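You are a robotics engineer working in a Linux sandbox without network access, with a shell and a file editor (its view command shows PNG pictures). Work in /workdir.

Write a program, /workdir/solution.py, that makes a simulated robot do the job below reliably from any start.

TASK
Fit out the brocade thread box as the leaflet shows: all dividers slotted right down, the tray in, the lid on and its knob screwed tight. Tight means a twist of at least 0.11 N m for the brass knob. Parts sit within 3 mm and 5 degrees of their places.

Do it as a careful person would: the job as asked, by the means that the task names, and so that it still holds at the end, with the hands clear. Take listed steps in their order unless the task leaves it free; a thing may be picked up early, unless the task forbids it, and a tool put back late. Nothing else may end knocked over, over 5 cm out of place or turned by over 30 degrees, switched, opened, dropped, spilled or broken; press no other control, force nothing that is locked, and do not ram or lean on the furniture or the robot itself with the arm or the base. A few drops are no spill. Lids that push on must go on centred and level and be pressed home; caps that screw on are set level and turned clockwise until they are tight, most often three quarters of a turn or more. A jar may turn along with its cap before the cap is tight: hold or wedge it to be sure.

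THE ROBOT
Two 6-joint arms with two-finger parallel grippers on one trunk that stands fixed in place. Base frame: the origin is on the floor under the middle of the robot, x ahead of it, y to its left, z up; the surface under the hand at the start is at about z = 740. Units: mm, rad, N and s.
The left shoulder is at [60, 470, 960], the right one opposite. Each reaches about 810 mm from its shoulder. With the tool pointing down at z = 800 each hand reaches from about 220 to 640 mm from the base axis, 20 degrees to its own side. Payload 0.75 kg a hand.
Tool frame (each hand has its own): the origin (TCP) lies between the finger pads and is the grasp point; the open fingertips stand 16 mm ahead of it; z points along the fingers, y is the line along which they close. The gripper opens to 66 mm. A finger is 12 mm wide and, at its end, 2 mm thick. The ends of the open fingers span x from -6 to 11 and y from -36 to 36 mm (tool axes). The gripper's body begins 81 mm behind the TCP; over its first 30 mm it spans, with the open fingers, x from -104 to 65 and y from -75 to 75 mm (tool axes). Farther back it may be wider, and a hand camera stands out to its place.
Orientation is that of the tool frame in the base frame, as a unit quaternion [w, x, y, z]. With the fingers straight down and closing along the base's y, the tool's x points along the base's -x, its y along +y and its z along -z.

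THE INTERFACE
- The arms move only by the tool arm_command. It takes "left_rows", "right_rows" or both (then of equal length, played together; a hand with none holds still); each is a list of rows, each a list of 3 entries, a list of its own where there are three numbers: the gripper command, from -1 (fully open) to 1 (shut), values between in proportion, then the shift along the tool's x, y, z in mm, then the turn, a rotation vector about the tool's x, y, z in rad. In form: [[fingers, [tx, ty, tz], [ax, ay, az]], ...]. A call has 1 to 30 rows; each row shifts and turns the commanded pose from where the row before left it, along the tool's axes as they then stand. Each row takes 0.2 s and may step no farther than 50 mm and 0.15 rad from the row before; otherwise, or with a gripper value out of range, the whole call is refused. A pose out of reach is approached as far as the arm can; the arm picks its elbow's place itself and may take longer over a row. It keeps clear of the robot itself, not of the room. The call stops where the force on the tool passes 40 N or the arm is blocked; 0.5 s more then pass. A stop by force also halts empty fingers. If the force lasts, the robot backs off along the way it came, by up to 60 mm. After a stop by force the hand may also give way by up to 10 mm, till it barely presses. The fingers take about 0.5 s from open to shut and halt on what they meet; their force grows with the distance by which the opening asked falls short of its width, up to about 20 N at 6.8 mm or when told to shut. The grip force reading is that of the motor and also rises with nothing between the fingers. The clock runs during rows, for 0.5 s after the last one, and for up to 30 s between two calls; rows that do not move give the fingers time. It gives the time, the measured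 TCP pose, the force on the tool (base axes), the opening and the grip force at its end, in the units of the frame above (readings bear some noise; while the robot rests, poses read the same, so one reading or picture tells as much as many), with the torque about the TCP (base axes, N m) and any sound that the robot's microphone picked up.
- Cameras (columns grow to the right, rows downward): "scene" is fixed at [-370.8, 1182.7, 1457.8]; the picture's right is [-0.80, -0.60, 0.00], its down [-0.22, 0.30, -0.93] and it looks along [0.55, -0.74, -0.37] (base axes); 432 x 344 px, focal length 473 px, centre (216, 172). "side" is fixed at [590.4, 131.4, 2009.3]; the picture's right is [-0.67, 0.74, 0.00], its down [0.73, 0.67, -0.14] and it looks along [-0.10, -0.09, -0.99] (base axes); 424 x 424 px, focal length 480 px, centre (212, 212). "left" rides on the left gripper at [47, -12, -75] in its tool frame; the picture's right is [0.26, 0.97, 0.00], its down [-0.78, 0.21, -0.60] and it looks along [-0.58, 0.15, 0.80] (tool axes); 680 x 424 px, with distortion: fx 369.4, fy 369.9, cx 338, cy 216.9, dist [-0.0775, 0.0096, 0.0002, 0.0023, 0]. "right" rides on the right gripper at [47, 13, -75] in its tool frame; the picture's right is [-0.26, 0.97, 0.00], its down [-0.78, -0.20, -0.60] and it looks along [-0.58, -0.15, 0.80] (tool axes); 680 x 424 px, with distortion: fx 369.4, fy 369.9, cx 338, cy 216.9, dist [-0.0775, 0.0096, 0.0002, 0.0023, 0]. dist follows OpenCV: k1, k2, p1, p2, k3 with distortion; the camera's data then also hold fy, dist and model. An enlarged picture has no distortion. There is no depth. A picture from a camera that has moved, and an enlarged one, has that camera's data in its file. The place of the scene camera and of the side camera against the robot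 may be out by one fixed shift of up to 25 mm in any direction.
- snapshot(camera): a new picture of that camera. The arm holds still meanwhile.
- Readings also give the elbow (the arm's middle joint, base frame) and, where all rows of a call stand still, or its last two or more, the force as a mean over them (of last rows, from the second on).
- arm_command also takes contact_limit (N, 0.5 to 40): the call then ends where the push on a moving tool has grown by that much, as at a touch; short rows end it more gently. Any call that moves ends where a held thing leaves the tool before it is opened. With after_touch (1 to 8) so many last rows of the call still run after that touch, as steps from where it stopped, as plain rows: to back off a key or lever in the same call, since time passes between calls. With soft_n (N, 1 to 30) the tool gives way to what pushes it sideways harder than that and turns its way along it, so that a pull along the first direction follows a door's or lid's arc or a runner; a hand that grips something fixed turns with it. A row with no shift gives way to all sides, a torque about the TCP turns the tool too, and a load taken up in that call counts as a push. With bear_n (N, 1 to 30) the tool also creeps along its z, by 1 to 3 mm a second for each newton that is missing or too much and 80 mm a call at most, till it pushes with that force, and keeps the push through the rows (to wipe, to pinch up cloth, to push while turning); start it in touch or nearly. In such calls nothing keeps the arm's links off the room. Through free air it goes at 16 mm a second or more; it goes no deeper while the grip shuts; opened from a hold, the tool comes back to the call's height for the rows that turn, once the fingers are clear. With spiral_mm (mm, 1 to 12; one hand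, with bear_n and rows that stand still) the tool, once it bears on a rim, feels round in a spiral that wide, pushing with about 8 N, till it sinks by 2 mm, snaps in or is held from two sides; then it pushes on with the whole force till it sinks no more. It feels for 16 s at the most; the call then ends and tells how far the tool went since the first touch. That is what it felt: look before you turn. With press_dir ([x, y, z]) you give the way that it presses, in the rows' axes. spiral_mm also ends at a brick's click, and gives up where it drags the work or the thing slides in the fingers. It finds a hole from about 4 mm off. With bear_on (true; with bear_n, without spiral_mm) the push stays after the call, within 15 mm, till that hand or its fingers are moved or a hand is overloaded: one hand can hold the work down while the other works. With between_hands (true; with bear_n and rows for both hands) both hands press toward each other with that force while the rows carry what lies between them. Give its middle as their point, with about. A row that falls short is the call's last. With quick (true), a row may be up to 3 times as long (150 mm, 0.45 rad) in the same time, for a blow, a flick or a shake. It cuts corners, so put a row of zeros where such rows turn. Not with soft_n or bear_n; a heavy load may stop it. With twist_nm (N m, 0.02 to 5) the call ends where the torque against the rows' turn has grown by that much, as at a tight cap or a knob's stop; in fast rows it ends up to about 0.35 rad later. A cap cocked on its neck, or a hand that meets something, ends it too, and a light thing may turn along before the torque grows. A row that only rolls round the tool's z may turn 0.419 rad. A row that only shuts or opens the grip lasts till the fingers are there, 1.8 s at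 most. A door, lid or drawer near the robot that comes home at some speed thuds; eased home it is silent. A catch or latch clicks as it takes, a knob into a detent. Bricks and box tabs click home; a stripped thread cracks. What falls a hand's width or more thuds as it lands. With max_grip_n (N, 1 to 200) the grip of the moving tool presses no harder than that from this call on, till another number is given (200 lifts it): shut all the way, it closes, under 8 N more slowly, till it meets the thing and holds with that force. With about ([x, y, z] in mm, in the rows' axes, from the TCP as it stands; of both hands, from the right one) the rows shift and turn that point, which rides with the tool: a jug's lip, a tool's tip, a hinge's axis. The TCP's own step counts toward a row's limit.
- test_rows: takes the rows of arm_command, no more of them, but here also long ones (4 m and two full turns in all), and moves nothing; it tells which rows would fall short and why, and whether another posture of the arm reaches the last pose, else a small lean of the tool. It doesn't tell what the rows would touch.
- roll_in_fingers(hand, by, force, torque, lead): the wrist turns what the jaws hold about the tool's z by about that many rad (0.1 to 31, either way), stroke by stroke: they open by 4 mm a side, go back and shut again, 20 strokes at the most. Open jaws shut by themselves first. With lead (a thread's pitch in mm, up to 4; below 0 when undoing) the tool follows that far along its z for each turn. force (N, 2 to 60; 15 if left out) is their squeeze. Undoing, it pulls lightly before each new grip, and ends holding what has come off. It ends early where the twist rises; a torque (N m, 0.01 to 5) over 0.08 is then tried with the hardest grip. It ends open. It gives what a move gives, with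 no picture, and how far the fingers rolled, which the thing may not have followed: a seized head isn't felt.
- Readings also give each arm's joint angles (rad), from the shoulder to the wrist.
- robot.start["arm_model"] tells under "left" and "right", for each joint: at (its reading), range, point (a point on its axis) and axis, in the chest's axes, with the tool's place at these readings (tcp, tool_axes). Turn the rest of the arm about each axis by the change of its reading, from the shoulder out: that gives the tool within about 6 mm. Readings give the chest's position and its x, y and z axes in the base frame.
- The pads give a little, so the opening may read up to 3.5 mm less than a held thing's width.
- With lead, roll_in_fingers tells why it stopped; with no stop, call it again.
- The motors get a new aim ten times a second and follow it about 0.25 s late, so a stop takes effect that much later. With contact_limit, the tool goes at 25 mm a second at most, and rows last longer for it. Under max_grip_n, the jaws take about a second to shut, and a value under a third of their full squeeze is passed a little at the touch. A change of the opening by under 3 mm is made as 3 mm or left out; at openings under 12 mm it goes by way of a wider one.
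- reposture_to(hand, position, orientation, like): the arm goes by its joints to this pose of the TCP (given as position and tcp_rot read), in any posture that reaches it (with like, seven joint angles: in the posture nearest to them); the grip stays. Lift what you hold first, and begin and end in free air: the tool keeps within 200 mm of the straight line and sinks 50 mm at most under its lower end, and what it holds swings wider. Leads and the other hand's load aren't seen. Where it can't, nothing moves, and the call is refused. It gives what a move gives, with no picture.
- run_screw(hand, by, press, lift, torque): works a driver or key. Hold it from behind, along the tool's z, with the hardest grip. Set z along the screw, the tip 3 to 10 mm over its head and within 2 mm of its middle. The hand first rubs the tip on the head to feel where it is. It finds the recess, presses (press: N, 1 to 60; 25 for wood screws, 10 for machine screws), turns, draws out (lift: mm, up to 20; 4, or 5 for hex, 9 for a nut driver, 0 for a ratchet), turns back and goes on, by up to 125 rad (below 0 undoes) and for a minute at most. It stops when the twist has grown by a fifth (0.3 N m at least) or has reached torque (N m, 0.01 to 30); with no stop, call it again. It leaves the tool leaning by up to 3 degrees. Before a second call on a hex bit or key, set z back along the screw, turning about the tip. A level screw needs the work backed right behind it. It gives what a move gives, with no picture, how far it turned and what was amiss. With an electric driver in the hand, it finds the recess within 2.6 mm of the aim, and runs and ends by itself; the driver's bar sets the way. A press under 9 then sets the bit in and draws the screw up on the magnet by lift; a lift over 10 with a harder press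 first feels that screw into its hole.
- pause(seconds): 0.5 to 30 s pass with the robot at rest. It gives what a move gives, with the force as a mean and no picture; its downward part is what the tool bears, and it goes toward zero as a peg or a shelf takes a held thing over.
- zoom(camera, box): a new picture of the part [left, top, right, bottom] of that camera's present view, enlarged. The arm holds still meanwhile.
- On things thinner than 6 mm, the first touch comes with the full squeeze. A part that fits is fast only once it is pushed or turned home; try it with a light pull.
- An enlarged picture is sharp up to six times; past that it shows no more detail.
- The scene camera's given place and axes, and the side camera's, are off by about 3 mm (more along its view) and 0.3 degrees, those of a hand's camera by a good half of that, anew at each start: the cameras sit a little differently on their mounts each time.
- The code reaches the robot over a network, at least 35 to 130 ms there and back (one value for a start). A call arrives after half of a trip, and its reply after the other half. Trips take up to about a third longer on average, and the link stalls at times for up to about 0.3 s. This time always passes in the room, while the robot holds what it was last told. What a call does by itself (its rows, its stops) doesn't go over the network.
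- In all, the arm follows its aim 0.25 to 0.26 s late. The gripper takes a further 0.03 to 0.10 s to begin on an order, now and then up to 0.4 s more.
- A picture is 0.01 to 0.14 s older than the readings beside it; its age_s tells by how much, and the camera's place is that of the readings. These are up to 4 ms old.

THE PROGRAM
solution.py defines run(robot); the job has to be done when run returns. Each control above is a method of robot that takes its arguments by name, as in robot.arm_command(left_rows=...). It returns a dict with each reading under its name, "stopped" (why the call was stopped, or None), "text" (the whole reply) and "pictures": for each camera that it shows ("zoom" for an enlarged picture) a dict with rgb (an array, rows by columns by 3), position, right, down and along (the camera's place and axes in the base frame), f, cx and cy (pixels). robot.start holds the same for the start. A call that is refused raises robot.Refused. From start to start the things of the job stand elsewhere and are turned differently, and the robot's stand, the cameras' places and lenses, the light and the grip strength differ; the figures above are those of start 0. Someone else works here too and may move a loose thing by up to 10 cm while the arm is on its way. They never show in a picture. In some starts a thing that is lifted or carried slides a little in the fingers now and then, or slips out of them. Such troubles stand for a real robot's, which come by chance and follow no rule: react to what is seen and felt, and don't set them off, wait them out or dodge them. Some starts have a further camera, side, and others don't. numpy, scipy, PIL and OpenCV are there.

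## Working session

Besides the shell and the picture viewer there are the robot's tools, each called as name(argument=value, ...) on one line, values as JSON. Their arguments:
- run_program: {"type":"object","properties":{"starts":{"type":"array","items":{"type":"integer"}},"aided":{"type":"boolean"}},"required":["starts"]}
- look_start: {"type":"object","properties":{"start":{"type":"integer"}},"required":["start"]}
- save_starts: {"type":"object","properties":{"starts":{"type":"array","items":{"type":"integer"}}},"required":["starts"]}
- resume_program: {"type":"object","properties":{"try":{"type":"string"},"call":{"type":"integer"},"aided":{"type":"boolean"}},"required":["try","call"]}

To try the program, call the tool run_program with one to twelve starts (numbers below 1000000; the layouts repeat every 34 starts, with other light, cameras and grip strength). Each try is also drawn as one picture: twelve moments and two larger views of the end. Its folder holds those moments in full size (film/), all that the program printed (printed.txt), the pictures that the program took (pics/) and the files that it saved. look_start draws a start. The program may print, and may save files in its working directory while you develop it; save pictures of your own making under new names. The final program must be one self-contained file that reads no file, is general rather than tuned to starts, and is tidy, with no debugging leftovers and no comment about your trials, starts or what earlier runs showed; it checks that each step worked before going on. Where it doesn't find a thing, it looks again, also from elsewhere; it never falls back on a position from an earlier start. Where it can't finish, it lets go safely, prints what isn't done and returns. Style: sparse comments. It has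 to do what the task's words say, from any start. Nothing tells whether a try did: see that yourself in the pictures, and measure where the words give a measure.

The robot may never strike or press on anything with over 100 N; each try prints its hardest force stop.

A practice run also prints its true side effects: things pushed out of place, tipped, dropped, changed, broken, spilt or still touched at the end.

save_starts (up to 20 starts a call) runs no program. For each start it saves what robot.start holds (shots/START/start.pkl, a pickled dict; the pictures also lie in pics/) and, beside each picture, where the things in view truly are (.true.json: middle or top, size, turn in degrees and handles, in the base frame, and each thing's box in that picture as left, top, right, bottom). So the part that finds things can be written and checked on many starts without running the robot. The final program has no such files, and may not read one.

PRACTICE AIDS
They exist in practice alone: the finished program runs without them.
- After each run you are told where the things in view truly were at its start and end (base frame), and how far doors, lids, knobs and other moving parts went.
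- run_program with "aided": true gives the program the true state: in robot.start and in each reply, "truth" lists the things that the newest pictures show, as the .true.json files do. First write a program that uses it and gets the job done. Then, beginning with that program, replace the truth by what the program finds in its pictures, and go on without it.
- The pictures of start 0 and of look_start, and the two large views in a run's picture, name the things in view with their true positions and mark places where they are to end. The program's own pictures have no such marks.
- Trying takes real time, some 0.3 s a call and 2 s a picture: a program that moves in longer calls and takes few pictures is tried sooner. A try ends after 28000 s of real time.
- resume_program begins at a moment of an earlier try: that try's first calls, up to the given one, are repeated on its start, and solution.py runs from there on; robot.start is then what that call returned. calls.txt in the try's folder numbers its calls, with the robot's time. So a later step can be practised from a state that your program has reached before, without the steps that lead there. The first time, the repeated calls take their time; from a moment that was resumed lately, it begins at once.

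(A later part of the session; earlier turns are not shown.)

```bash
cd /workdir && cat src/e_cell.py
```

```text
# ---------------------------------------------------------------- the work cell

BOARD_TOP, BOARD_HEIGHT, LID_REST, TIPS = 746., 6., 12., 16.
CLEAR = BOARD_TOP + BOX[2] + 80
# The board's outline in the frame of its rack, whose x points toward the box.
BOARD = np.array([(-140., -190.), (660., 190.)])
OVERVIEWS = {'right': ((520, -20), (380, -140), (470, -320)), 'left': ((520, 20), (360, 140), (500, 300))}
# For each part that is searched for: the steps in mm and degrees, the slack in pixels, and the least score, count and tint.
SEARCH = {'box': (10, 6, 7, .7, 170, -9), 'tray': (10, 6, 7, .42, 130, .2), 'lid': (10, 6, 7, .58, 70, 1.4),
          'knob': (4, 180, 3, .55, 18, -9), 'long': (6, 4, 5, .66, 120, .12)}
COUNTS = {'long': 2, 'cross': 3, 'low': 3}
FALLEN = spread(4., [12., 2., 3.])


class Thing:
    """A part and its pose, which is kept against whatever carries it: an arm, another thing or nothing."""

    def __init__(self, kind, T=np.eye(4), carrier=None):
        self.kind, self.hold, self.shape, self.carrier = kind, kind, SHAPES[kind], carrier
        self.resting, self.done, self.origin = True, False, T
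        self.put(T)

    @property
    def T(self):
        return self.rel if self.carrier is None else self.carrier.T @ self.rel

    @property
    def p(self):
        return self.T[:3, 3]

    @property
    def middle(self):
        return apply(self.T, self.shape.middle)

    def put(self, T):
        self.rel = T if self.carrier is None else inv(self.carrier.T) @ T

    def attach(self, carrier):
        T, self.carrier = self.T, carrier
        self.put(T)

    def corners(self):
        return apply(self.T, self.shape.corners)


def gap(a, b, shifts=np.zeros(3)):
    """The distance between two things' footprints, with the first moved by each of the shifts."""
    axes = np.vstack([level(t.T)[:3, :2].T for t in (a, b)])
    A, B, moved = a.corners() @ axes.T, b.corners() @ axes.T, shifts @ axes.T
    return np.maximum(A.min(0) + moved - B.max(0), B.min(0) - A.max(0) - moved).max(-1)


def grid(lo, hi, step, z=0.):
    return np.array(list(product(np.arange(lo[0], hi[0], step), np.arange(lo[1], hi[1], step), [z])), float)


def level(T, height=0.):
    """T set upright about the point at that height."""
    return turned(apply(T, (0, 0, height)) - height * UP, yaw_of(T))


def doubt(view, T, mm, deg):
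    """The covariance of a pose T that comes from not knowing the camera's."""
    return carried(spread(mm, deg), inv(view.T) @ T)


def calibrate(arms, sightings, places):
    """Finds the arms' errors and the places where the box has stood, and how far each sighting is off.

    A sighting is an arm, its joints, the number of the place, the box in the camera's frame and the covariance of that."""
    n = len(ERRORS)
    weights = [np.linalg.cholesky(np.linalg.inv(cov + carried(spread(.35, .07), Z))).T for *_, Z, cov in sightings]

    def unpack(x):
        errors = {arm: x[i * n:i * n + n] * ERRORS for i, arm in enumerate(arms)}
        return errors, [turned((u, v, BOARD_TOP + 2 * x[2 * n]), yaw) for u, v, yaw in x[2 * n + 1:].reshape(-1, 3)]

    def misses(x):
        errors, boxes = unpack(x)
        return np.array([W @ offset(arm.camera(q, errors[arm]) @ Z, boxes[k])
                         for (arm, q, k, Z, _), W in zip(sightings, weights)])

    x = np.concatenate([arm.errors / ERRORS for arm in arms] + [[0]] + [np.r_[T[:2, 3], yaw_of(T)] for T in places])
    x = least_squares(lambda x: np.r_[misses(x).ravel(), x[:2 * n + 1]], x, loss='soft_l1', f_scale=2., max_nfev=12).x
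    errors, places[:] = unpack(x)
    for arm in arms:
        arm.errors = errors[arm]
    return np.linalg.norm(misses(x), axis=1)


class Cell:
    """The two arms and what they know of the things on the board."""

    def __init__(self, robot):
        self.robot = robot
        self.left, self.right = self.arms = [Arm(robot, name) for name in HANDS]
        self.things, self.rack, self.floor = [], None, BOARD_TOP
        self.box, self.tray, self.lid, self.knob = (Thing(kind) for kind in ('box', 'tray', 'lid', 'knob'))
        self.sightings, self.places, self.rest, self.watched = [], [], None, None
        self.left.mate, self.right.mate = self.right, self.left

    def nearer(self, p):
        return self.left if p[1] > 0 else self.right

    def of_kind(self, kind):
        return [t for t in self.things if t.kind == kind]

    def inside(self, P):
        """How far within the board's outline the points are."""
        P = apply(inv(self.rack.T), P)[..., :2]
        return np.minimum(P - BOARD[0], BOARD[1] - P).min(-1)

    def ground(self, thing, P):
        """The height of what a thing stands on at each of these places; one that has fallen may be on the box or the lid."""
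        z = np.full(len(P), self.floor) - (BOARD_HEIGHT * (self.inside(P) < -8) if self.rack else 0)
        if thing is self.lid:
            z[np.linalg.norm((P - self.rest.p)[:, :2], axis=1) < 50 if self.rest else ...] = self.floor + LID_REST
        if self.rest and thing in (self.tray, self.lid, self.knob):
            under, size = (self.lid, LID) if thing is self.knob else (self.box, BOX)
            z[(np.abs(apply(inv(under.T), P)[:, :2]) < size[:2] / 2).all(1)] = under.p[2] + size[2]
        return z

    def grounded(self, view, thing, T):
        """The pose T of a standing thing, moved along the sight line to the height of what it stands on."""
        z, top = self.ground(thing, T[None, :3, 3])[0], thing.shape.corners[-1, 2]
        point = apply(T, top * UP)
        T = pose(view.on_plane(view.project(point), z + top)[0] - point) @ T
        return level(T, RAIL[2] / 2 if thing.kind in DIVIDERS else top)

    def rise(self, arm, z=CLEAR):
        T = arm.tool(arm.goal)
        if T[2, 3] < z - 1:
            arm.glide(arm.drawn_in(raised(T, z - T[2, 3])), 25, 0, 0)

    def park(self, *arms):
        for arm in arms:
            T = pose(arm.shoulder + [230, -40 * arm.side, 90], pointing(0))
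            if np.linalg.norm(arm.T[:3, 3] - T[:3, 3]) > 30:
                self.rise(arm)
                arm.travel(T)

    def survey(self, arm, aim, turn=0., distance=520., steep=62., points=None):
        """A picture of the board about that point."""
        self.park(arm.mate)
        self.rise(arm)
        p = np.r_[aim[:2], BOARD_TOP]
        poses = [arm.viewpoint(p, arm.bearing(p) + np.radians(turn), np.radians(steep - i), distance) for i in range(0, 25, 6)]
        arm.travel(next((T for T in poses if arm.stretch(T) < REACH - 5 and arm.can(T)), arm.drawn_in(poses[2])))
        return arm.look(points)

    def measure(self, view, thing, own=(2., 1.5), camera=(1.5, .4), tries=2, T=None, more=()):
        """Fits a thing that lies about at T. own is a covariance, or mm and degrees along the board."""
        T = thing.T if T is None else T
        if np.ndim(own) == 1:
            own = spread([own[0], own[0], .4], [.15, .15, own[1]])
        hiding = [(t.shape.blocks, t.T) for t in self.things if t is not thing] + [(GRIPPER, view.other)]
        return fit([view, *more], thing.shape, T, own + doubt(view, T, *camera), hiding, tries)

    def spot(self, view, thing, near=None):
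        """The pose at which a view best shows a thing standing on the board, or None."""
        step, turn, slack, score, count, tinted = SEARCH[thing.kind]
        spots = grid((200, -600), (820, 560), step)
        spots[:, 2] = self.ground(thing, spots)
        if near is not None:
            spots = spots[np.linalg.norm((spots - near)[:, :2], axis=1) < 70]
        if self.rack:
            spots = spots[(self.inside(spots) > -70) & (apply(inv(self.rack.T), spots)[:, 1] < BOARD[1, 1] + 10)]
        best, high = Fit(None, None), spots[:, 2] > self.floor + LID_REST + 1
        for places, aloft in ((spots[~high], False), (spots[high], True)):
            for T in islice(sweep(view, thing.shape, places, np.radians(np.arange(0, 180, turn)), slack), 8):
                found = self.measure(view, thing, (.6 * step, min(.6 * turn, 4)), (3., .8) if self.places else (6., 2.), T=T)
                if not found.good(score, count) or found.score * found.count <= best.score * best.count:
                    continue
                # The brocade has round flowers of the knob's size and colour.
                if aloft and thing is self.knob and speckle(view, apply(found.T, KNOB[1] * UP), 9.) > .03:
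                    continue
                if thing.shape.hue is None or tint(view, thing.shape, found.T) @ thing.shape.hue > tinted:
                    best = found
        return best.T

    def searching(self, thing, views):
        """Pictures in which to look for a thing: those at hand, where it last was, and then all over."""
        yield from views
        for turn in (0, 25, -25):
            if thing in self.things:
                yield self.survey(self.nearer(thing.p), thing.p, turn)
            for arm in self.arms[::1 if thing.kind == 'long' else -1]:
                for aim in OVERVIEWS[arm.name]:
                    yield self.survey(arm, aim, turn)

    def find(self, thing, views=()):
        """Finds a thing that stands on the board; a second look, aimed at it, has to bear it out."""
        for view in self.searching(thing, views):
            T = self.spot(view, thing)
            if T is not None:
                view = self.survey(self.nearer(T[:3, 3]), T[:3, 3], 0, 300 if thing is self.knob else 450)
                T = self.spot(view, thing, T[:3, 3])
            if T is not None:
                thing.put(self.grounded(view, thing, T))
                if thing not in self.things:
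                    self.things.append(thing)
                return view
        raise Trouble(f'the {thing.kind} was not found')

    def best_fallen(self, views, card, poses, least=(.5, 50)):
        """The best fit of a divider from any of these poses that has its colour and isn't one of its fellows, or None."""
        loose, options = carried(FALLEN, pose(-card.shape.middle)), [(0, None)]
        fellows = [t.middle for t in self.of_kind(card.kind) if t is not card]
        for T in poses:
            T = self.measure(views[0], card, loose, (1., .3), T=T, more=views[1:]).T
            fits = [self.measure(view, card, spread(1., .5), (1., .3), T=T) for view in views]
            T = between(fits[0].T, fits[-1].T, .5)
            apart = np.linalg.norm(fellows - apply(T, card.shape.middle), axis=1).min() > 14
            if apart and all(found.good(*least) for found in fits):
                if max(tint(view, card.shape, T) @ card.shape.hue for view in views) > .12:
                    options.append((sum(found.score for found in fits), T))
        return max(options, key=lambda o: o[0])[1]

    def find_fallen(self, card):
        """Finds a divider that has fallen, whether it stands, leans or lies."""
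        middle, spots = card.shape.middle, grid((200, -200), (820, 560), 6, self.floor + RAIL[2] / 2)
        spots, turns = spots[self.inside(spots) > -70], np.radians(np.arange(0, 180, 5))
        for view in self.searching(card, ()):
            poses = [T for lie in (pose(), pose((0, middle[2], 0), rot([np.pi / 2, 0, 0])))
                     for T in islice(sweep(view, card.shape, spots, turns, 5, lie), 12)]
            T = self.best_fallen([view], card, [card.T] + poses, (.45, 40))
            if T is not None:
                p, corners = apply(T, middle), apply(T, 1.3 * card.shape.corners)
                views = [self.survey(self.nearer(p), p, turn, 330, steep, corners) for turn, steep in ((-20, 70), (20, 50))]
                T = self.best_fallen(views, card, [T @ about(middle, (a, 0, 0)) for a in np.arange(12) * np.pi / 6])
            if T is not None:
                card.put(max((T, T @ about(middle, (np.pi, 0, 0))), key=lambda U: sum(slotted(v, card.kind, U) for v in views)))
                card.resting = False
                return
        raise Trouble(f'a {card.kind} divider was not found again')

    def cards_beside(self, view, T):
        """The dividers, as worth, kind and pose, that best fill a row of slots in which one of them stands at T."""
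        fits, sure = {}, {0: level(T)}
        for slot in sorted(range(-7, 8), key=abs):
            near = min(sure, key=lambda s: abs(s - slot))
            for kind in COUNTS:
                found = self.measure(view, Thing(kind), (1.5, .5), (1., .3), T=sure[near] @ pose((0, 40 * (slot - near), 0)))
                worth = found.score * min(found.count / 40, 1) + .5 * min(tint(view, SHAPES[kind], found.T) @ HUES[kind], .3)
                fits[slot, kind] = worth, kind, level(found.T)
            worth, _, U = max((fits[slot, kind] for kind in COUNTS), key=lambda f: f[0])
            if worth > .65:
                sure[slot] = U
        kinds, rows = [kind for kind, n in COUNTS.items() for _ in range(n)], []
        for first in range(-7, 1):
            table = [[fits[first + i, kind] for kind in kinds] for i in range(len(kinds))]
            order = linear_sum_assignment([[-f[0] for f in line] for line in table])[1]
            rows.append([line[k] for line, k in zip(table, order)])
        return max(rows, key=lambda row: sum(f[0] for f in row))

    def find_rack(self, views=()):
        """Finds the dividers, and from their row the rack and the board."""
        first = Thing('long')
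        view = self.find(first, views)
        self.things.remove(first)
        for turn, least in ((0, .62), (-20, .55), (20, .5), (-40, .45), (0, .42), (None, .4)):
            cards = self.cards_beside(view, self.measure(view, first, (4., 1.5)).T)
            log('cards', [(round(float(w), 2), k) for w, k, _ in cards])  #dev
            worths = np.array([card[0] for card in cards])
            if worths.min() > least and np.median(worths) > .65:
                places, weights = np.array([T[:3, 3] for _, _, T in cards]), worths ** 2
                along, middle = np.polyfit(RACK_SLOTS, places, 1, w=weights)
                T = turned(np.r_[middle[:2], self.floor], np.arctan2(-along[0], along[1]))
                self.rack = Thing('rack', T if apply(inv(T), self.box.p)[0] > 0 else T @ turned((0, 0, 0), np.pi))
                self.things.append(self.rack)
                self.things += [Thing(kind, T @ pose((0, y, 0)), self.rack) for (_, kind, _), y in zip(cards, RACK_SLOTS)]
                return
            if turn is not None:
                aim = max([first.p] + [T[:3, 3] for w, _, T in cards if w > .65], key=lambda p: p[0]) - (185, 0, 0)
                view = self.survey(self.nearer(aim), aim, turn, 480, 52)
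        raise Trouble('the dividers were not all found')

    def calibration_views(self, arm, box):
        target, way = box.p + 50 * UP, arm.bearing(box.p)
        for turn, elevation, distance, roll in ((0, 50, 360, 0), (-28, 42, 380, 25), (0, 36, 300, -40), (0, 66, 290, 55),
                                                (30, 52, 320, 0), (10, 68, 380, -50), (-10, 48, 470, 45), (0, 58, 240, -10)):
            for flatter in (0, 8, 16, 24):
                T = arm.viewpoint(target, way + np.radians(turn), np.radians(elevation - flatter), distance, np.radians(roll))
                if T[2, 3] > BOARD_TOP + 150 and arm.stretch(T) < REACH - 10 and arm.joints(T) is not None:
                    yield T
                    break

    def calibrate(self):
        """Looks at the box from several postures of each arm and works out the arms' errors."""
        box, least = self.box, 3 if self.places else 5
        for _ in range(3):
            sightings, places = list(self.sightings), self.places + [box.T]
            for arm in self.arms:
                self.park(arm.mate)
                self.rise(arm)
                for T in islice(self.calibration_views(arm, Thing('box', box.T)), 6 if self.places else 8):
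                    arm.travel(T)
                    view = arm.look()
                    seen = sum(s[0] is arm for s in sightings)
                    found = self.measure(view, box, camera=(4., 1.2) if seen > 1 else (8., 3.), tries=4)
                    if found.good(.66, 120):
                        sightings.append((arm, view.q, len(self.places), inv(view.T) @ found.T, found.cov))
                        if seen < 2:
                            calibrate(self.arms, sightings, places)
                            box.put(places[-1])
            if sightings:
                sightings = [s for s, miss in zip(sightings, calibrate(self.arms, sightings, places)) if miss < 6]
            if all(sum(s[0] is arm and s[2] == len(self.places) for s in sightings) >= least for arm in self.arms):
                calibrate(self.arms, sightings, places)
                if self.places:
                    self.rack.put(places[0] @ inv(self.places[0]) @ self.rack.T)
                box.put(places[-1])
                self.floor, self.sightings, self.places = box.p[2], sightings, places
                return
            self.find(box)
        raise Trouble('the cameras could not be matched to the arms')

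    def look_around(self):
        views = {}
        for arm in self.arms:
            views[arm] = [self.survey(arm, aim) for aim in OVERVIEWS[arm.name][::-1]]
            arm.find_mount(views[arm])
        self.find(self.box, views[self.right][::-1] + views[self.left][::-1])
        self.calibrate()
        for arm in self.arms:
            for view in views[arm]:
                view.T = arm.camera(view.q)
        self.find_rack(views[self.left] + views[self.right])
        for thing in (self.tray, self.lid, self.knob):
            self.find(thing, views[self.right] + views[self.left])
        for thing in (self.box, self.tray, self.lid, self.knob):
            thing.attach(self.rack)
        self.rest = copy(self.lid)
```

```bash
cd /workdir && cat src/d_arm.py; cat exp_rec.py; cat tools/dropper.py; cat tools/rec.sh; cat mk.sh mkfinal.sh
```

```text
# ---------------------------------------------------------------- the arms

JOINTS = [0, 1, 3, 4, 5, 6]
FRICTION = np.array([3, 15, -10, 5, 6, 3]) * 1e-3
REACH, HAND, OPEN, WRIST, TOUCH = 597., 200., 66., 2.8, 6.
# Likely size of the unknowns: six joint offsets, four joints' bend under weight, the camera's shift and turn.
ERRORS = np.r_[np.radians([.7, .7, .9, 2., 1.3, 3.5, .4, .4, .4, .4]), .4, .4, .4, np.radians([.2, .2, .2])]


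class Trouble(Exception):
    """A step didn't work."""


class Lost(Trouble):
    """A part isn't where it was thought to be."""


class Slipped(Lost):
    """A part has left the fingers."""


class Arm:
    """Poses are true ones: the readings corrected by the errors that calibration finds."""

    def __init__(self, robot, name):
        start, model = robot.start, robot.start['arm_model'][name]
        chest = pose(start['chest position'], square(start['chest axes']))
        self.robot, self.name = robot, name
        self.side = 1 if name == 'left' else -1
        self.zero, self.limits = (np.array(model[k], float)[JOINTS] for k in ('at', 'range'))
        self.points = apply(chest, np.array(model['point'])[JOINTS])
        self.axes = unit(np.array(model['axis'])[JOINTS] @ chest[:3, :3].T)
        self.shoulder = self.points[1]
        self.home = chest @ pose(model['tcp'], square(model['tool_axes']))
        self.errors = np.zeros(len(ERRORS))
        self.q, self.goal, self.aim = self.zero, self.zero, self.home
        self.droop = np.zeros(6)
        self.width, self.load, self.mate, self.gentle = OPEN, None, None, False
        self.read(start)
        self.lens = View(start['pictures'][name])
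        self.mount = inv(self.chain(self.q)[0]) @ self.lens.T

    def chain(self, q):
        """The tool's pose as it would be read at these joint angles, and its Jacobian."""
        R, p, J = np.eye(3), np.zeros(3), np.zeros((6, 6))
        for i, (point, axis) in enumerate(zip(self.points, self.axes)):
            J[i, :3], J[i, 3:] = R @ point + p, R @ axis
            R = R @ rot(axis * (q[i] - self.zero[i]))
            p = J[i, :3] - R @ point
        T = pose(p, R) @ self.home
        J[:, :3] = np.cross(J[:, 3:], T[:3, 3] - J[:, :3])
        return T, J.T

    def solve(self, T, q):
        for _ in range(40):
            F, J = self.chain(q)
            miss = np.r_[T[:3, 3] - F[:3, 3], HAND * rotvec(T[:3, :3] @ F[:3, :3].T)]
            if np.abs(miss).max() < .01:
                return q
            J[3:] *= HAND
            step = np.linalg.solve(J.T @ J + 4 * np.eye(6), J.T @ miss)
            q = q + step * min(1, .4 / np.abs(step).max())
        return None

    def bend(self, q, errors=None):
        errors = self.errors if errors is None else errors
        return errors[:6] + np.r_[0, errors[6:10] * self.chain(q)[1][2, 1:5] / [500, 300, 200, 200], 0]

    def tool(self, q=None, errors=None):
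        q = self.q if q is None else q
        return self.chain(q + self.bend(q, errors))[0]

    @property
    def T(self):
        return self.tool()

    def camera(self, q, errors=None):
        return nudge(self.tool(q, errors) @ self.mount, (self.errors if errors is None else errors)[10:])

    def stretch(self, T):
        """How far the wrist is from the shoulder, plus what the shoulder's limit costs when the wrist is low."""
        out = T[..., :3, 3] - HAND * T[..., :3, 2] - self.shoulder
        return np.linalg.norm(out, axis=-1) + np.clip(3 - out[..., 2] / 4.2, 0, 30)

    def wrist_bend(self, T):
        """The angle between forearm and tool; the wrist works badly when it is nearly straight."""
        out = T[..., :3, 3] - HAND * T[..., :3, 2] - self.shoulder
        way = unit(out)
        along = np.minimum(np.linalg.norm(out, axis=-1, keepdims=True) / (REACH + 9), 1)
        forearm = along * way - np.sqrt(1 - along ** 2) * unit(UP - way * way[..., 2:])
        return np.arccos(np.clip((forearm * T[..., :3, 2]).sum(-1), -1, 1))

    def strain(self, T, lift):
        """How ill it suits the arm to be at these poses and as much above them; infinite where it can't."""
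        far = np.maximum(self.stretch(T), self.stretch(raised(T, lift)))
        out = T[..., :2, 3] - self.shoulder[:2]
        twist = np.degrees(np.abs(wrap(np.arctan2(-T[..., 0, 1], T[..., 1, 1]) - np.arctan2(out[..., 1], out[..., 0]))))
        bend = self.wrist_bend(T)
        cost = np.maximum(far - 555, 0) ** 2 / 80 + twist / 16 + 25 * np.maximum(.7 - bend, 0)
        return np.where((far < REACH - 2) & (twist < 125) & (bend > .42), cost, np.inf)

    def unease(self, T):
        """The strain at poses in which the hand leans far, with what leaning across the arm's plane adds."""
        across = unit(np.cross(UP, T[..., :3, 3] - self.shoulder))
        awry = (T[..., :3, 2] * across).sum(-1) ** 2 + (1 + T[..., 2, 2]) ** 2 + np.maximum(.9 - self.wrist_bend(T), 0)
        return self.strain(T, 0) + 40 * awry

    def joints(self, T, near=None):
        """The joint readings at which the tool is at T, or None."""
        if self.stretch(T) > REACH + 6:
            return None
        if near is None:
            out = T[:3, 3] - HAND * T[:3, 2] - self.shoulder
            way = np.arctan2(out[1], out[0])
            near = np.array([-self.side * way, .4, 1.2, 0, 1.3, self.side * wrap(np.arctan2(-T[0, 1], T[1, 1]) - way)])
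        q = self.solve(T, near)
        if q is None:
            return None
        q = q - self.bend(q - self.bend(q))
        q[5] = wrap(q[5])
        fine = (q > self.limits[:, 0] + .01).all() and (q < self.limits[:, 1] - .01).all()
        return q if fine and q[2] > .2 and q[4] > .3 and abs(q[3]) < 1.9 else None

    def can(self, *poses):
        return all(self.joints(T) is not None for T in poses)

    def drawn_in(self, T, margin=8.):
        """T, moved level toward the shoulder as far as is needed to reach it."""
        inward = unit((self.shoulder - T[:3, 3] + HAND * T[:3, 2]) * [1, 1, 0])
        for _ in range(4):
            T = pose(inward * max(self.stretch(T) - REACH + margin, 0)) @ T
        return T

    def read(self, reply):
        w, x, y, z = reply[self.name + '_tcp_rot']
        T = pose(reply[self.name + '_position'], Rotation.from_quat([x, y, z, w]).as_matrix())
        coarse = np.array(reply[self.name + '_joint angles'], float)[JOINTS]
        q = self.solve(T, coarse)
        self.q = coarse if q is None else q
        self.opening, self.force = reply[self.name + '_opening'], np.array(reply[self.name + '_force'])
        self.twist = reply[self.name + '_ft_torque'][2]

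    def rebase(self):
        """Takes the present pose as the commanded one, after a call that the robot has cut short or steered itself."""
        self.goal, self.aim = self.q, self.chain(self.q)[0]

    def rows(self, rows, **options):
        grip = 1 - 2 * self.width / OPEN
        rows = [[grip, np.asarray(d[:3], float).tolist(), np.asarray(d[3:], float).tolist()] for d in rows]
        reply = self.robot.arm_command(**{self.name + '_rows': rows}, **options)
        self.read(reply)
        if self.load and not self.holds(self.load):
            self.load = None
            self.rebase()
            raise Slipped(f'a part slipped out of the {self.name} hand')
        return reply

    def holds(self, width):
        return -min(.65 * width, 3.6) < self.opening - width < 2

    def follow(self, path, **options):
        """Runs through these joint readings, one a row. Returns why it was stopped, if it was."""
        poses = [self.aim]
        for q in path:
            A, B = poses[-1], self.chain(q - self.droop)[0]
            d = offset(A, B)
            n = int(max(np.linalg.norm(d[:3]) / 49, np.linalg.norm(d[3:]) / .148)) + 1
            poses += [between(A, B, (i + 1) / n) for i in range(n)]
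        rows = [offset(A, B) for A, B in zip(poses, poses[1:])]
        self.goal, self.aim = path[-1], poses[-1]
        for i in range(0, len(rows), 30):
            stopped = self.rows(rows[i:i + 30], **options)['stopped']
            if stopped:
                self.rebase()
                return stopped
        return None

    def travel(self, *poses):
        """Goes through free air, by the joints, by way of these poses."""
        path = [self.goal]
        for T in poses:
            a, b = path[-1], self.joints(T)
            if b is None:
                raise Trouble(f'the {self.name} arm has no posture for a pose')
            marks = [self.chain(a + s * (b - a))[0] for s in np.linspace(0, 1, 9)]
            steps = np.array([offset(A, B) for A, B in zip(marks, marks[1:])])
            shift, turn = np.linalg.norm(steps.reshape(-1, 2, 3), axis=2).max(0)
            n = int(8 * max(shift / 32, turn / .11)) + 2
            s = np.arange(1, n + 1) / n
            path += [a + t * (b - a) for t in s - np.sin(2 * np.pi * s) / 20]
        stopped = self.follow(path[1:] + path[-1:])
        if stopped:
            raise Trouble(f'the {self.name} arm was stopped: {stopped}')

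    def line(self, T, pace):
        A = self.tool(self.goal)
        d = offset(A, T)
        n = int(max(np.linalg.norm(d[:3]), 200 * np.linalg.norm(d[3:])) / pace) + 1
        path = [self.goal]
        for i in range(n):
            path.append(self.joints(between(A, T, (i + 1) / n), path[-1]))
            if path[-1] is None:
                raise Trouble(f'a pose is beyond the reach of the {self.name} arm')
        return path[1:]

    def glide(self, T, pace=10., shake=1., rest=8, **options):
        """Goes straight to T. A tremble about as large as the joints' friction keeps them from lagging."""
        path = self.line(T, pace)
        sizes = np.r_[np.full(len(path), shake), np.linspace(1.2, .7, rest) * shake]
        path += path[-1:] * rest
        sizes *= (-1) ** (np.arange(len(sizes))[::-1] // 2)
        path = [q + FRICTION * size for q, size in zip(path, sizes)] + path[-1:]
        return self.follow(path, **options)

    def settle(self, T, pace=10., within=(1., 1., 2., .5, .5, .5), tries=3, frame=None):
        """Glides to T and learns how far the joints droop there, till the frame is within so many mm and degrees.

        Returns False if the hand has come down on something."""
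        frame = pose(T[:3, 3]) if frame is None else frame
        for i in range(tries):
            if self.glide(T, pace, 1.2) or self.force[2] > TOUCH:
                return False
            miss = offset(frame, self.T @ inv(T) @ frame)
            good = (np.abs(np.r_[miss[:3], np.degrees(miss[3:])]) < within).all()
            log('   settle', i, showd(miss), self.force)  #dev
            self.droop = self.droop + (self.q - self.goal) * (.25 if good else (.75, .5, .35)[min(i, 2)])
            if good:
                break
        return True

    def rub(self, force, shift=(0, 0, 0), rows=8, **options):
        """Bears straight down with that force while the tool is shifted."""
        R = self.aim[:3, :3]
        self.rows([np.r_[R.T @ shift / rows, 0, 0, 0]] * rows, bear_n=force, press_dir=(-R[2]).tolist(), **options)
        self.rebase()

    def roll(self, angle, rate=.4, sink=0., **options):
        """Turns the tool about its own axis, clockwise for fingers that point down. Returns why it was stopped."""
        n = int(abs(angle) / rate) + 1
        stopped = self.rows([[0, 0, sink / n, 0, 0, angle / n]] * n, **options)['stopped']
        self.goal, self.aim = self.goal - np.eye(6)[5] * self.side * angle, nudge(self.aim, [0, 0, sink, 0, 0, angle])
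        if stopped or 'bear_n' in options:
            self.rebase()
        return stopped

    def wind(self, angle):
        """Rolls the wrist to that angle from its middle."""
        self.roll(self.side * self.goal[5] + angle)

    def grip(self, width, gentle=False):
        options = {'max_grip_n': 5 if gentle else 200} if gentle != self.gentle else {}
        self.width, self.load, self.gentle = width, None, gentle
        self.rows([np.zeros(6)], **options)

    def look(self, points=None):
        """A picture from this hand once it has come to rest, enlarged about the points if there are any."""
        reply = self.robot.pause(seconds=.6)
        for arm in (self, self.mate):
            arm.read(reply)
        if points is None:
            return self.view(self.robot.snapshot(camera=self.name))
        uv = self.lens.pixels(apply(inv(self.camera(self.q)), points))
        size = np.array([self.lens.w, self.lens.h])
        half = size / 2 * np.clip(((uv.max(0) - uv.min(0) + 30) / size).max(), .2, 1)
        middle = np.clip((uv.max(0) + uv.min(0)) / 2, half, size - half)
        return self.view(self.robot.zoom(camera=self.name, box=np.r_[middle - half, middle + half].tolist()))

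    def view(self, reply):
        view = View(next(iter(reply['pictures'].values())))
        view.q, view.T, view.other = self.q, self.camera(self.q), self.mate.T
        view.hide_fingers(self.name, self.opening)
        return view

    def find_mount(self, views):
        """Learns from the fingertips in its pictures how the camera truly sits on the hand."""
        views = [copy(v) for v in views]
        for v in views:
            v.T, v.hidden = self.mount, np.zeros_like(v.hidden)
        found = fit(views, SHAPES['fingers'], pose(), carried(spread(2., .17), inv(self.mount)), tries=3)
        if found.good(.5):
            self.mount = inv(found.T) @ self.mount

    def viewpoint(self, target, azimuth, elevation, distance, roll=0.):
        """The tool pose from which the camera sees the target between the fingertips; azimuth is that of the sight line."""
        R = pointing(azimuth, np.radians(67) - elevation) @ rot([self.side * .12, 0, 0])
        ray = rot([0, 0, azimuth]) @ [np.cos(elevation), 0, -np.sin(elevation)]
        R = rot(ray * roll) @ R
        return pose(target - distance * ray - R @ self.mount[:3, 3], R)

    def bearing(self, p):
        return np.arctan2(p[1] - self.shoulder[1], p[0] - self.shoulder[0])
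def true_card(c, part):
    t = c.robot.snapshot(camera='scene')['truth']
    a = [a for a in t if a['name'].startswith(part.kind)]
    return min(a, key=lambda a: np.linalg.norm(a['centre'] - part.middle))
def dropper(c, h, aside=(0, 0), tip=0.):
    real = c.rise
    def rise(a, z=CLEAR):
        if a.load:
            del c.rise
            T = a.tool(a.goal)
            U = a.drawn_in(raised(T, z - T[2, 3]))
            a.glide(between(T, U, (h - 20) / (z - T[2, 3])), 25, 0, 0)
            if any(aside): a.glide(pose((*aside, 0)) @ a.tool(a.goal), 20, 0, 0)
            if tip: a.glide(a.tool(a.goal) @ pose(R=rot([tip, 0, 0])), 20, 0, 0)
            log('DROP', '%.0f' % h)
            w = a.load
            a.grip(w + 4)
            a.glide(raised(a.tool(a.goal), 30), 25, 0, 0)
            a.grip(0)
            raise Slipped('let go on purpose')
        real(a, z)
    c.rise = rise
def fix(c):
    for a in c.arms: a.__dict__.setdefault('gentle', False)
def main(robot):
    c = restore(robot, STATE); fix(c)
    rng = np.random.default_rng(SEED)
    try:
        for k, part in enumerate(c.parts[:UPTO]):
            if part.done: continue
            checkpoint(c, part.kind)
            if part.kind in DIVIDERS: dropper(c, rng.uniform(60, 100), ASIDE.get(k, (rng.uniform(-5, 5), 0)), TIP * (-1) ** k)
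            c.retry(part, lambda: c.fit_part(part))
            truly(c, part, 'END')
        leans(c, 'end')
    except Trouble:
        log(_tb.format_exc()); print('trouble')
SEED, UPTO, ASIDE, TIP = 6, 9, {7: (0, 110)}, .3
def true_card(c, part):
    t = c.robot.snapshot(camera='scene')['truth']
    a = [a for a in t if a['name'].startswith(part.kind)]
    return min(a, key=lambda a: np.linalg.norm(a['centre'] - part.middle))
def dropper(c, h, aside=(0, 0), tip=0.):
    real = c.rise
    def rise(a, z=CLEAR):
        if a.load:
            del c.rise
            T = a.tool(a.goal)
            U = a.drawn_in(raised(T, z - T[2, 3]))
            a.glide(between(T, U, (h - 20) / (z - T[2, 3])), 25, 0, 0)
            if any(aside): a.glide(pose((*aside, 0)) @ a.tool(a.goal), 20, 0, 0)
            if tip: a.glide(a.tool(a.goal) @ pose(R=rot([tip, 0, 0])), 20, 0, 0)
            log('DROP', '%.0f' % h)
            w = a.load
            a.grip(w + 4)
            a.glide(raised(a.tool(a.goal), 30), 25, 0, 0)
            a.grip(0)
            raise Slipped('let go on purpose')
        real(a, z)
    c.rise = rise
def fix(c):
    for a in c.arms: a.__dict__.setdefault('gentle', False)
grep -E "lying|passed|TRULY (taken|END)|hover|STOPPED|TEXT|LOST|held again|SEATED\? [a-z]* False|Trouble|LEANS" runs/$1/log.txt | grep -v "on purpose" | cut -c8-120 | sed 's/\(passed [0-9.]* \[[^]]*\]\).*/\1/; s/\(hover \[[^]]*\] \[[^]]*\]\).*/\1/'
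#!/bin/sh
# usage: mk.sh [expfile] [statefile]
cd /workdir; cat src/[a-g]_*.py tools/hook.py ${1:-exp.py} tail.py > solution.py
[ -n "$2" ] && echo "STATE='$(cat $2)'" >> solution.py
python3 -m py_compile solution.py
#!/bin/sh
cd /workdir; cat src/[a-g]_*.py | grep -v '#dev' > solution.py; python3 -m py_compile solution.py
```

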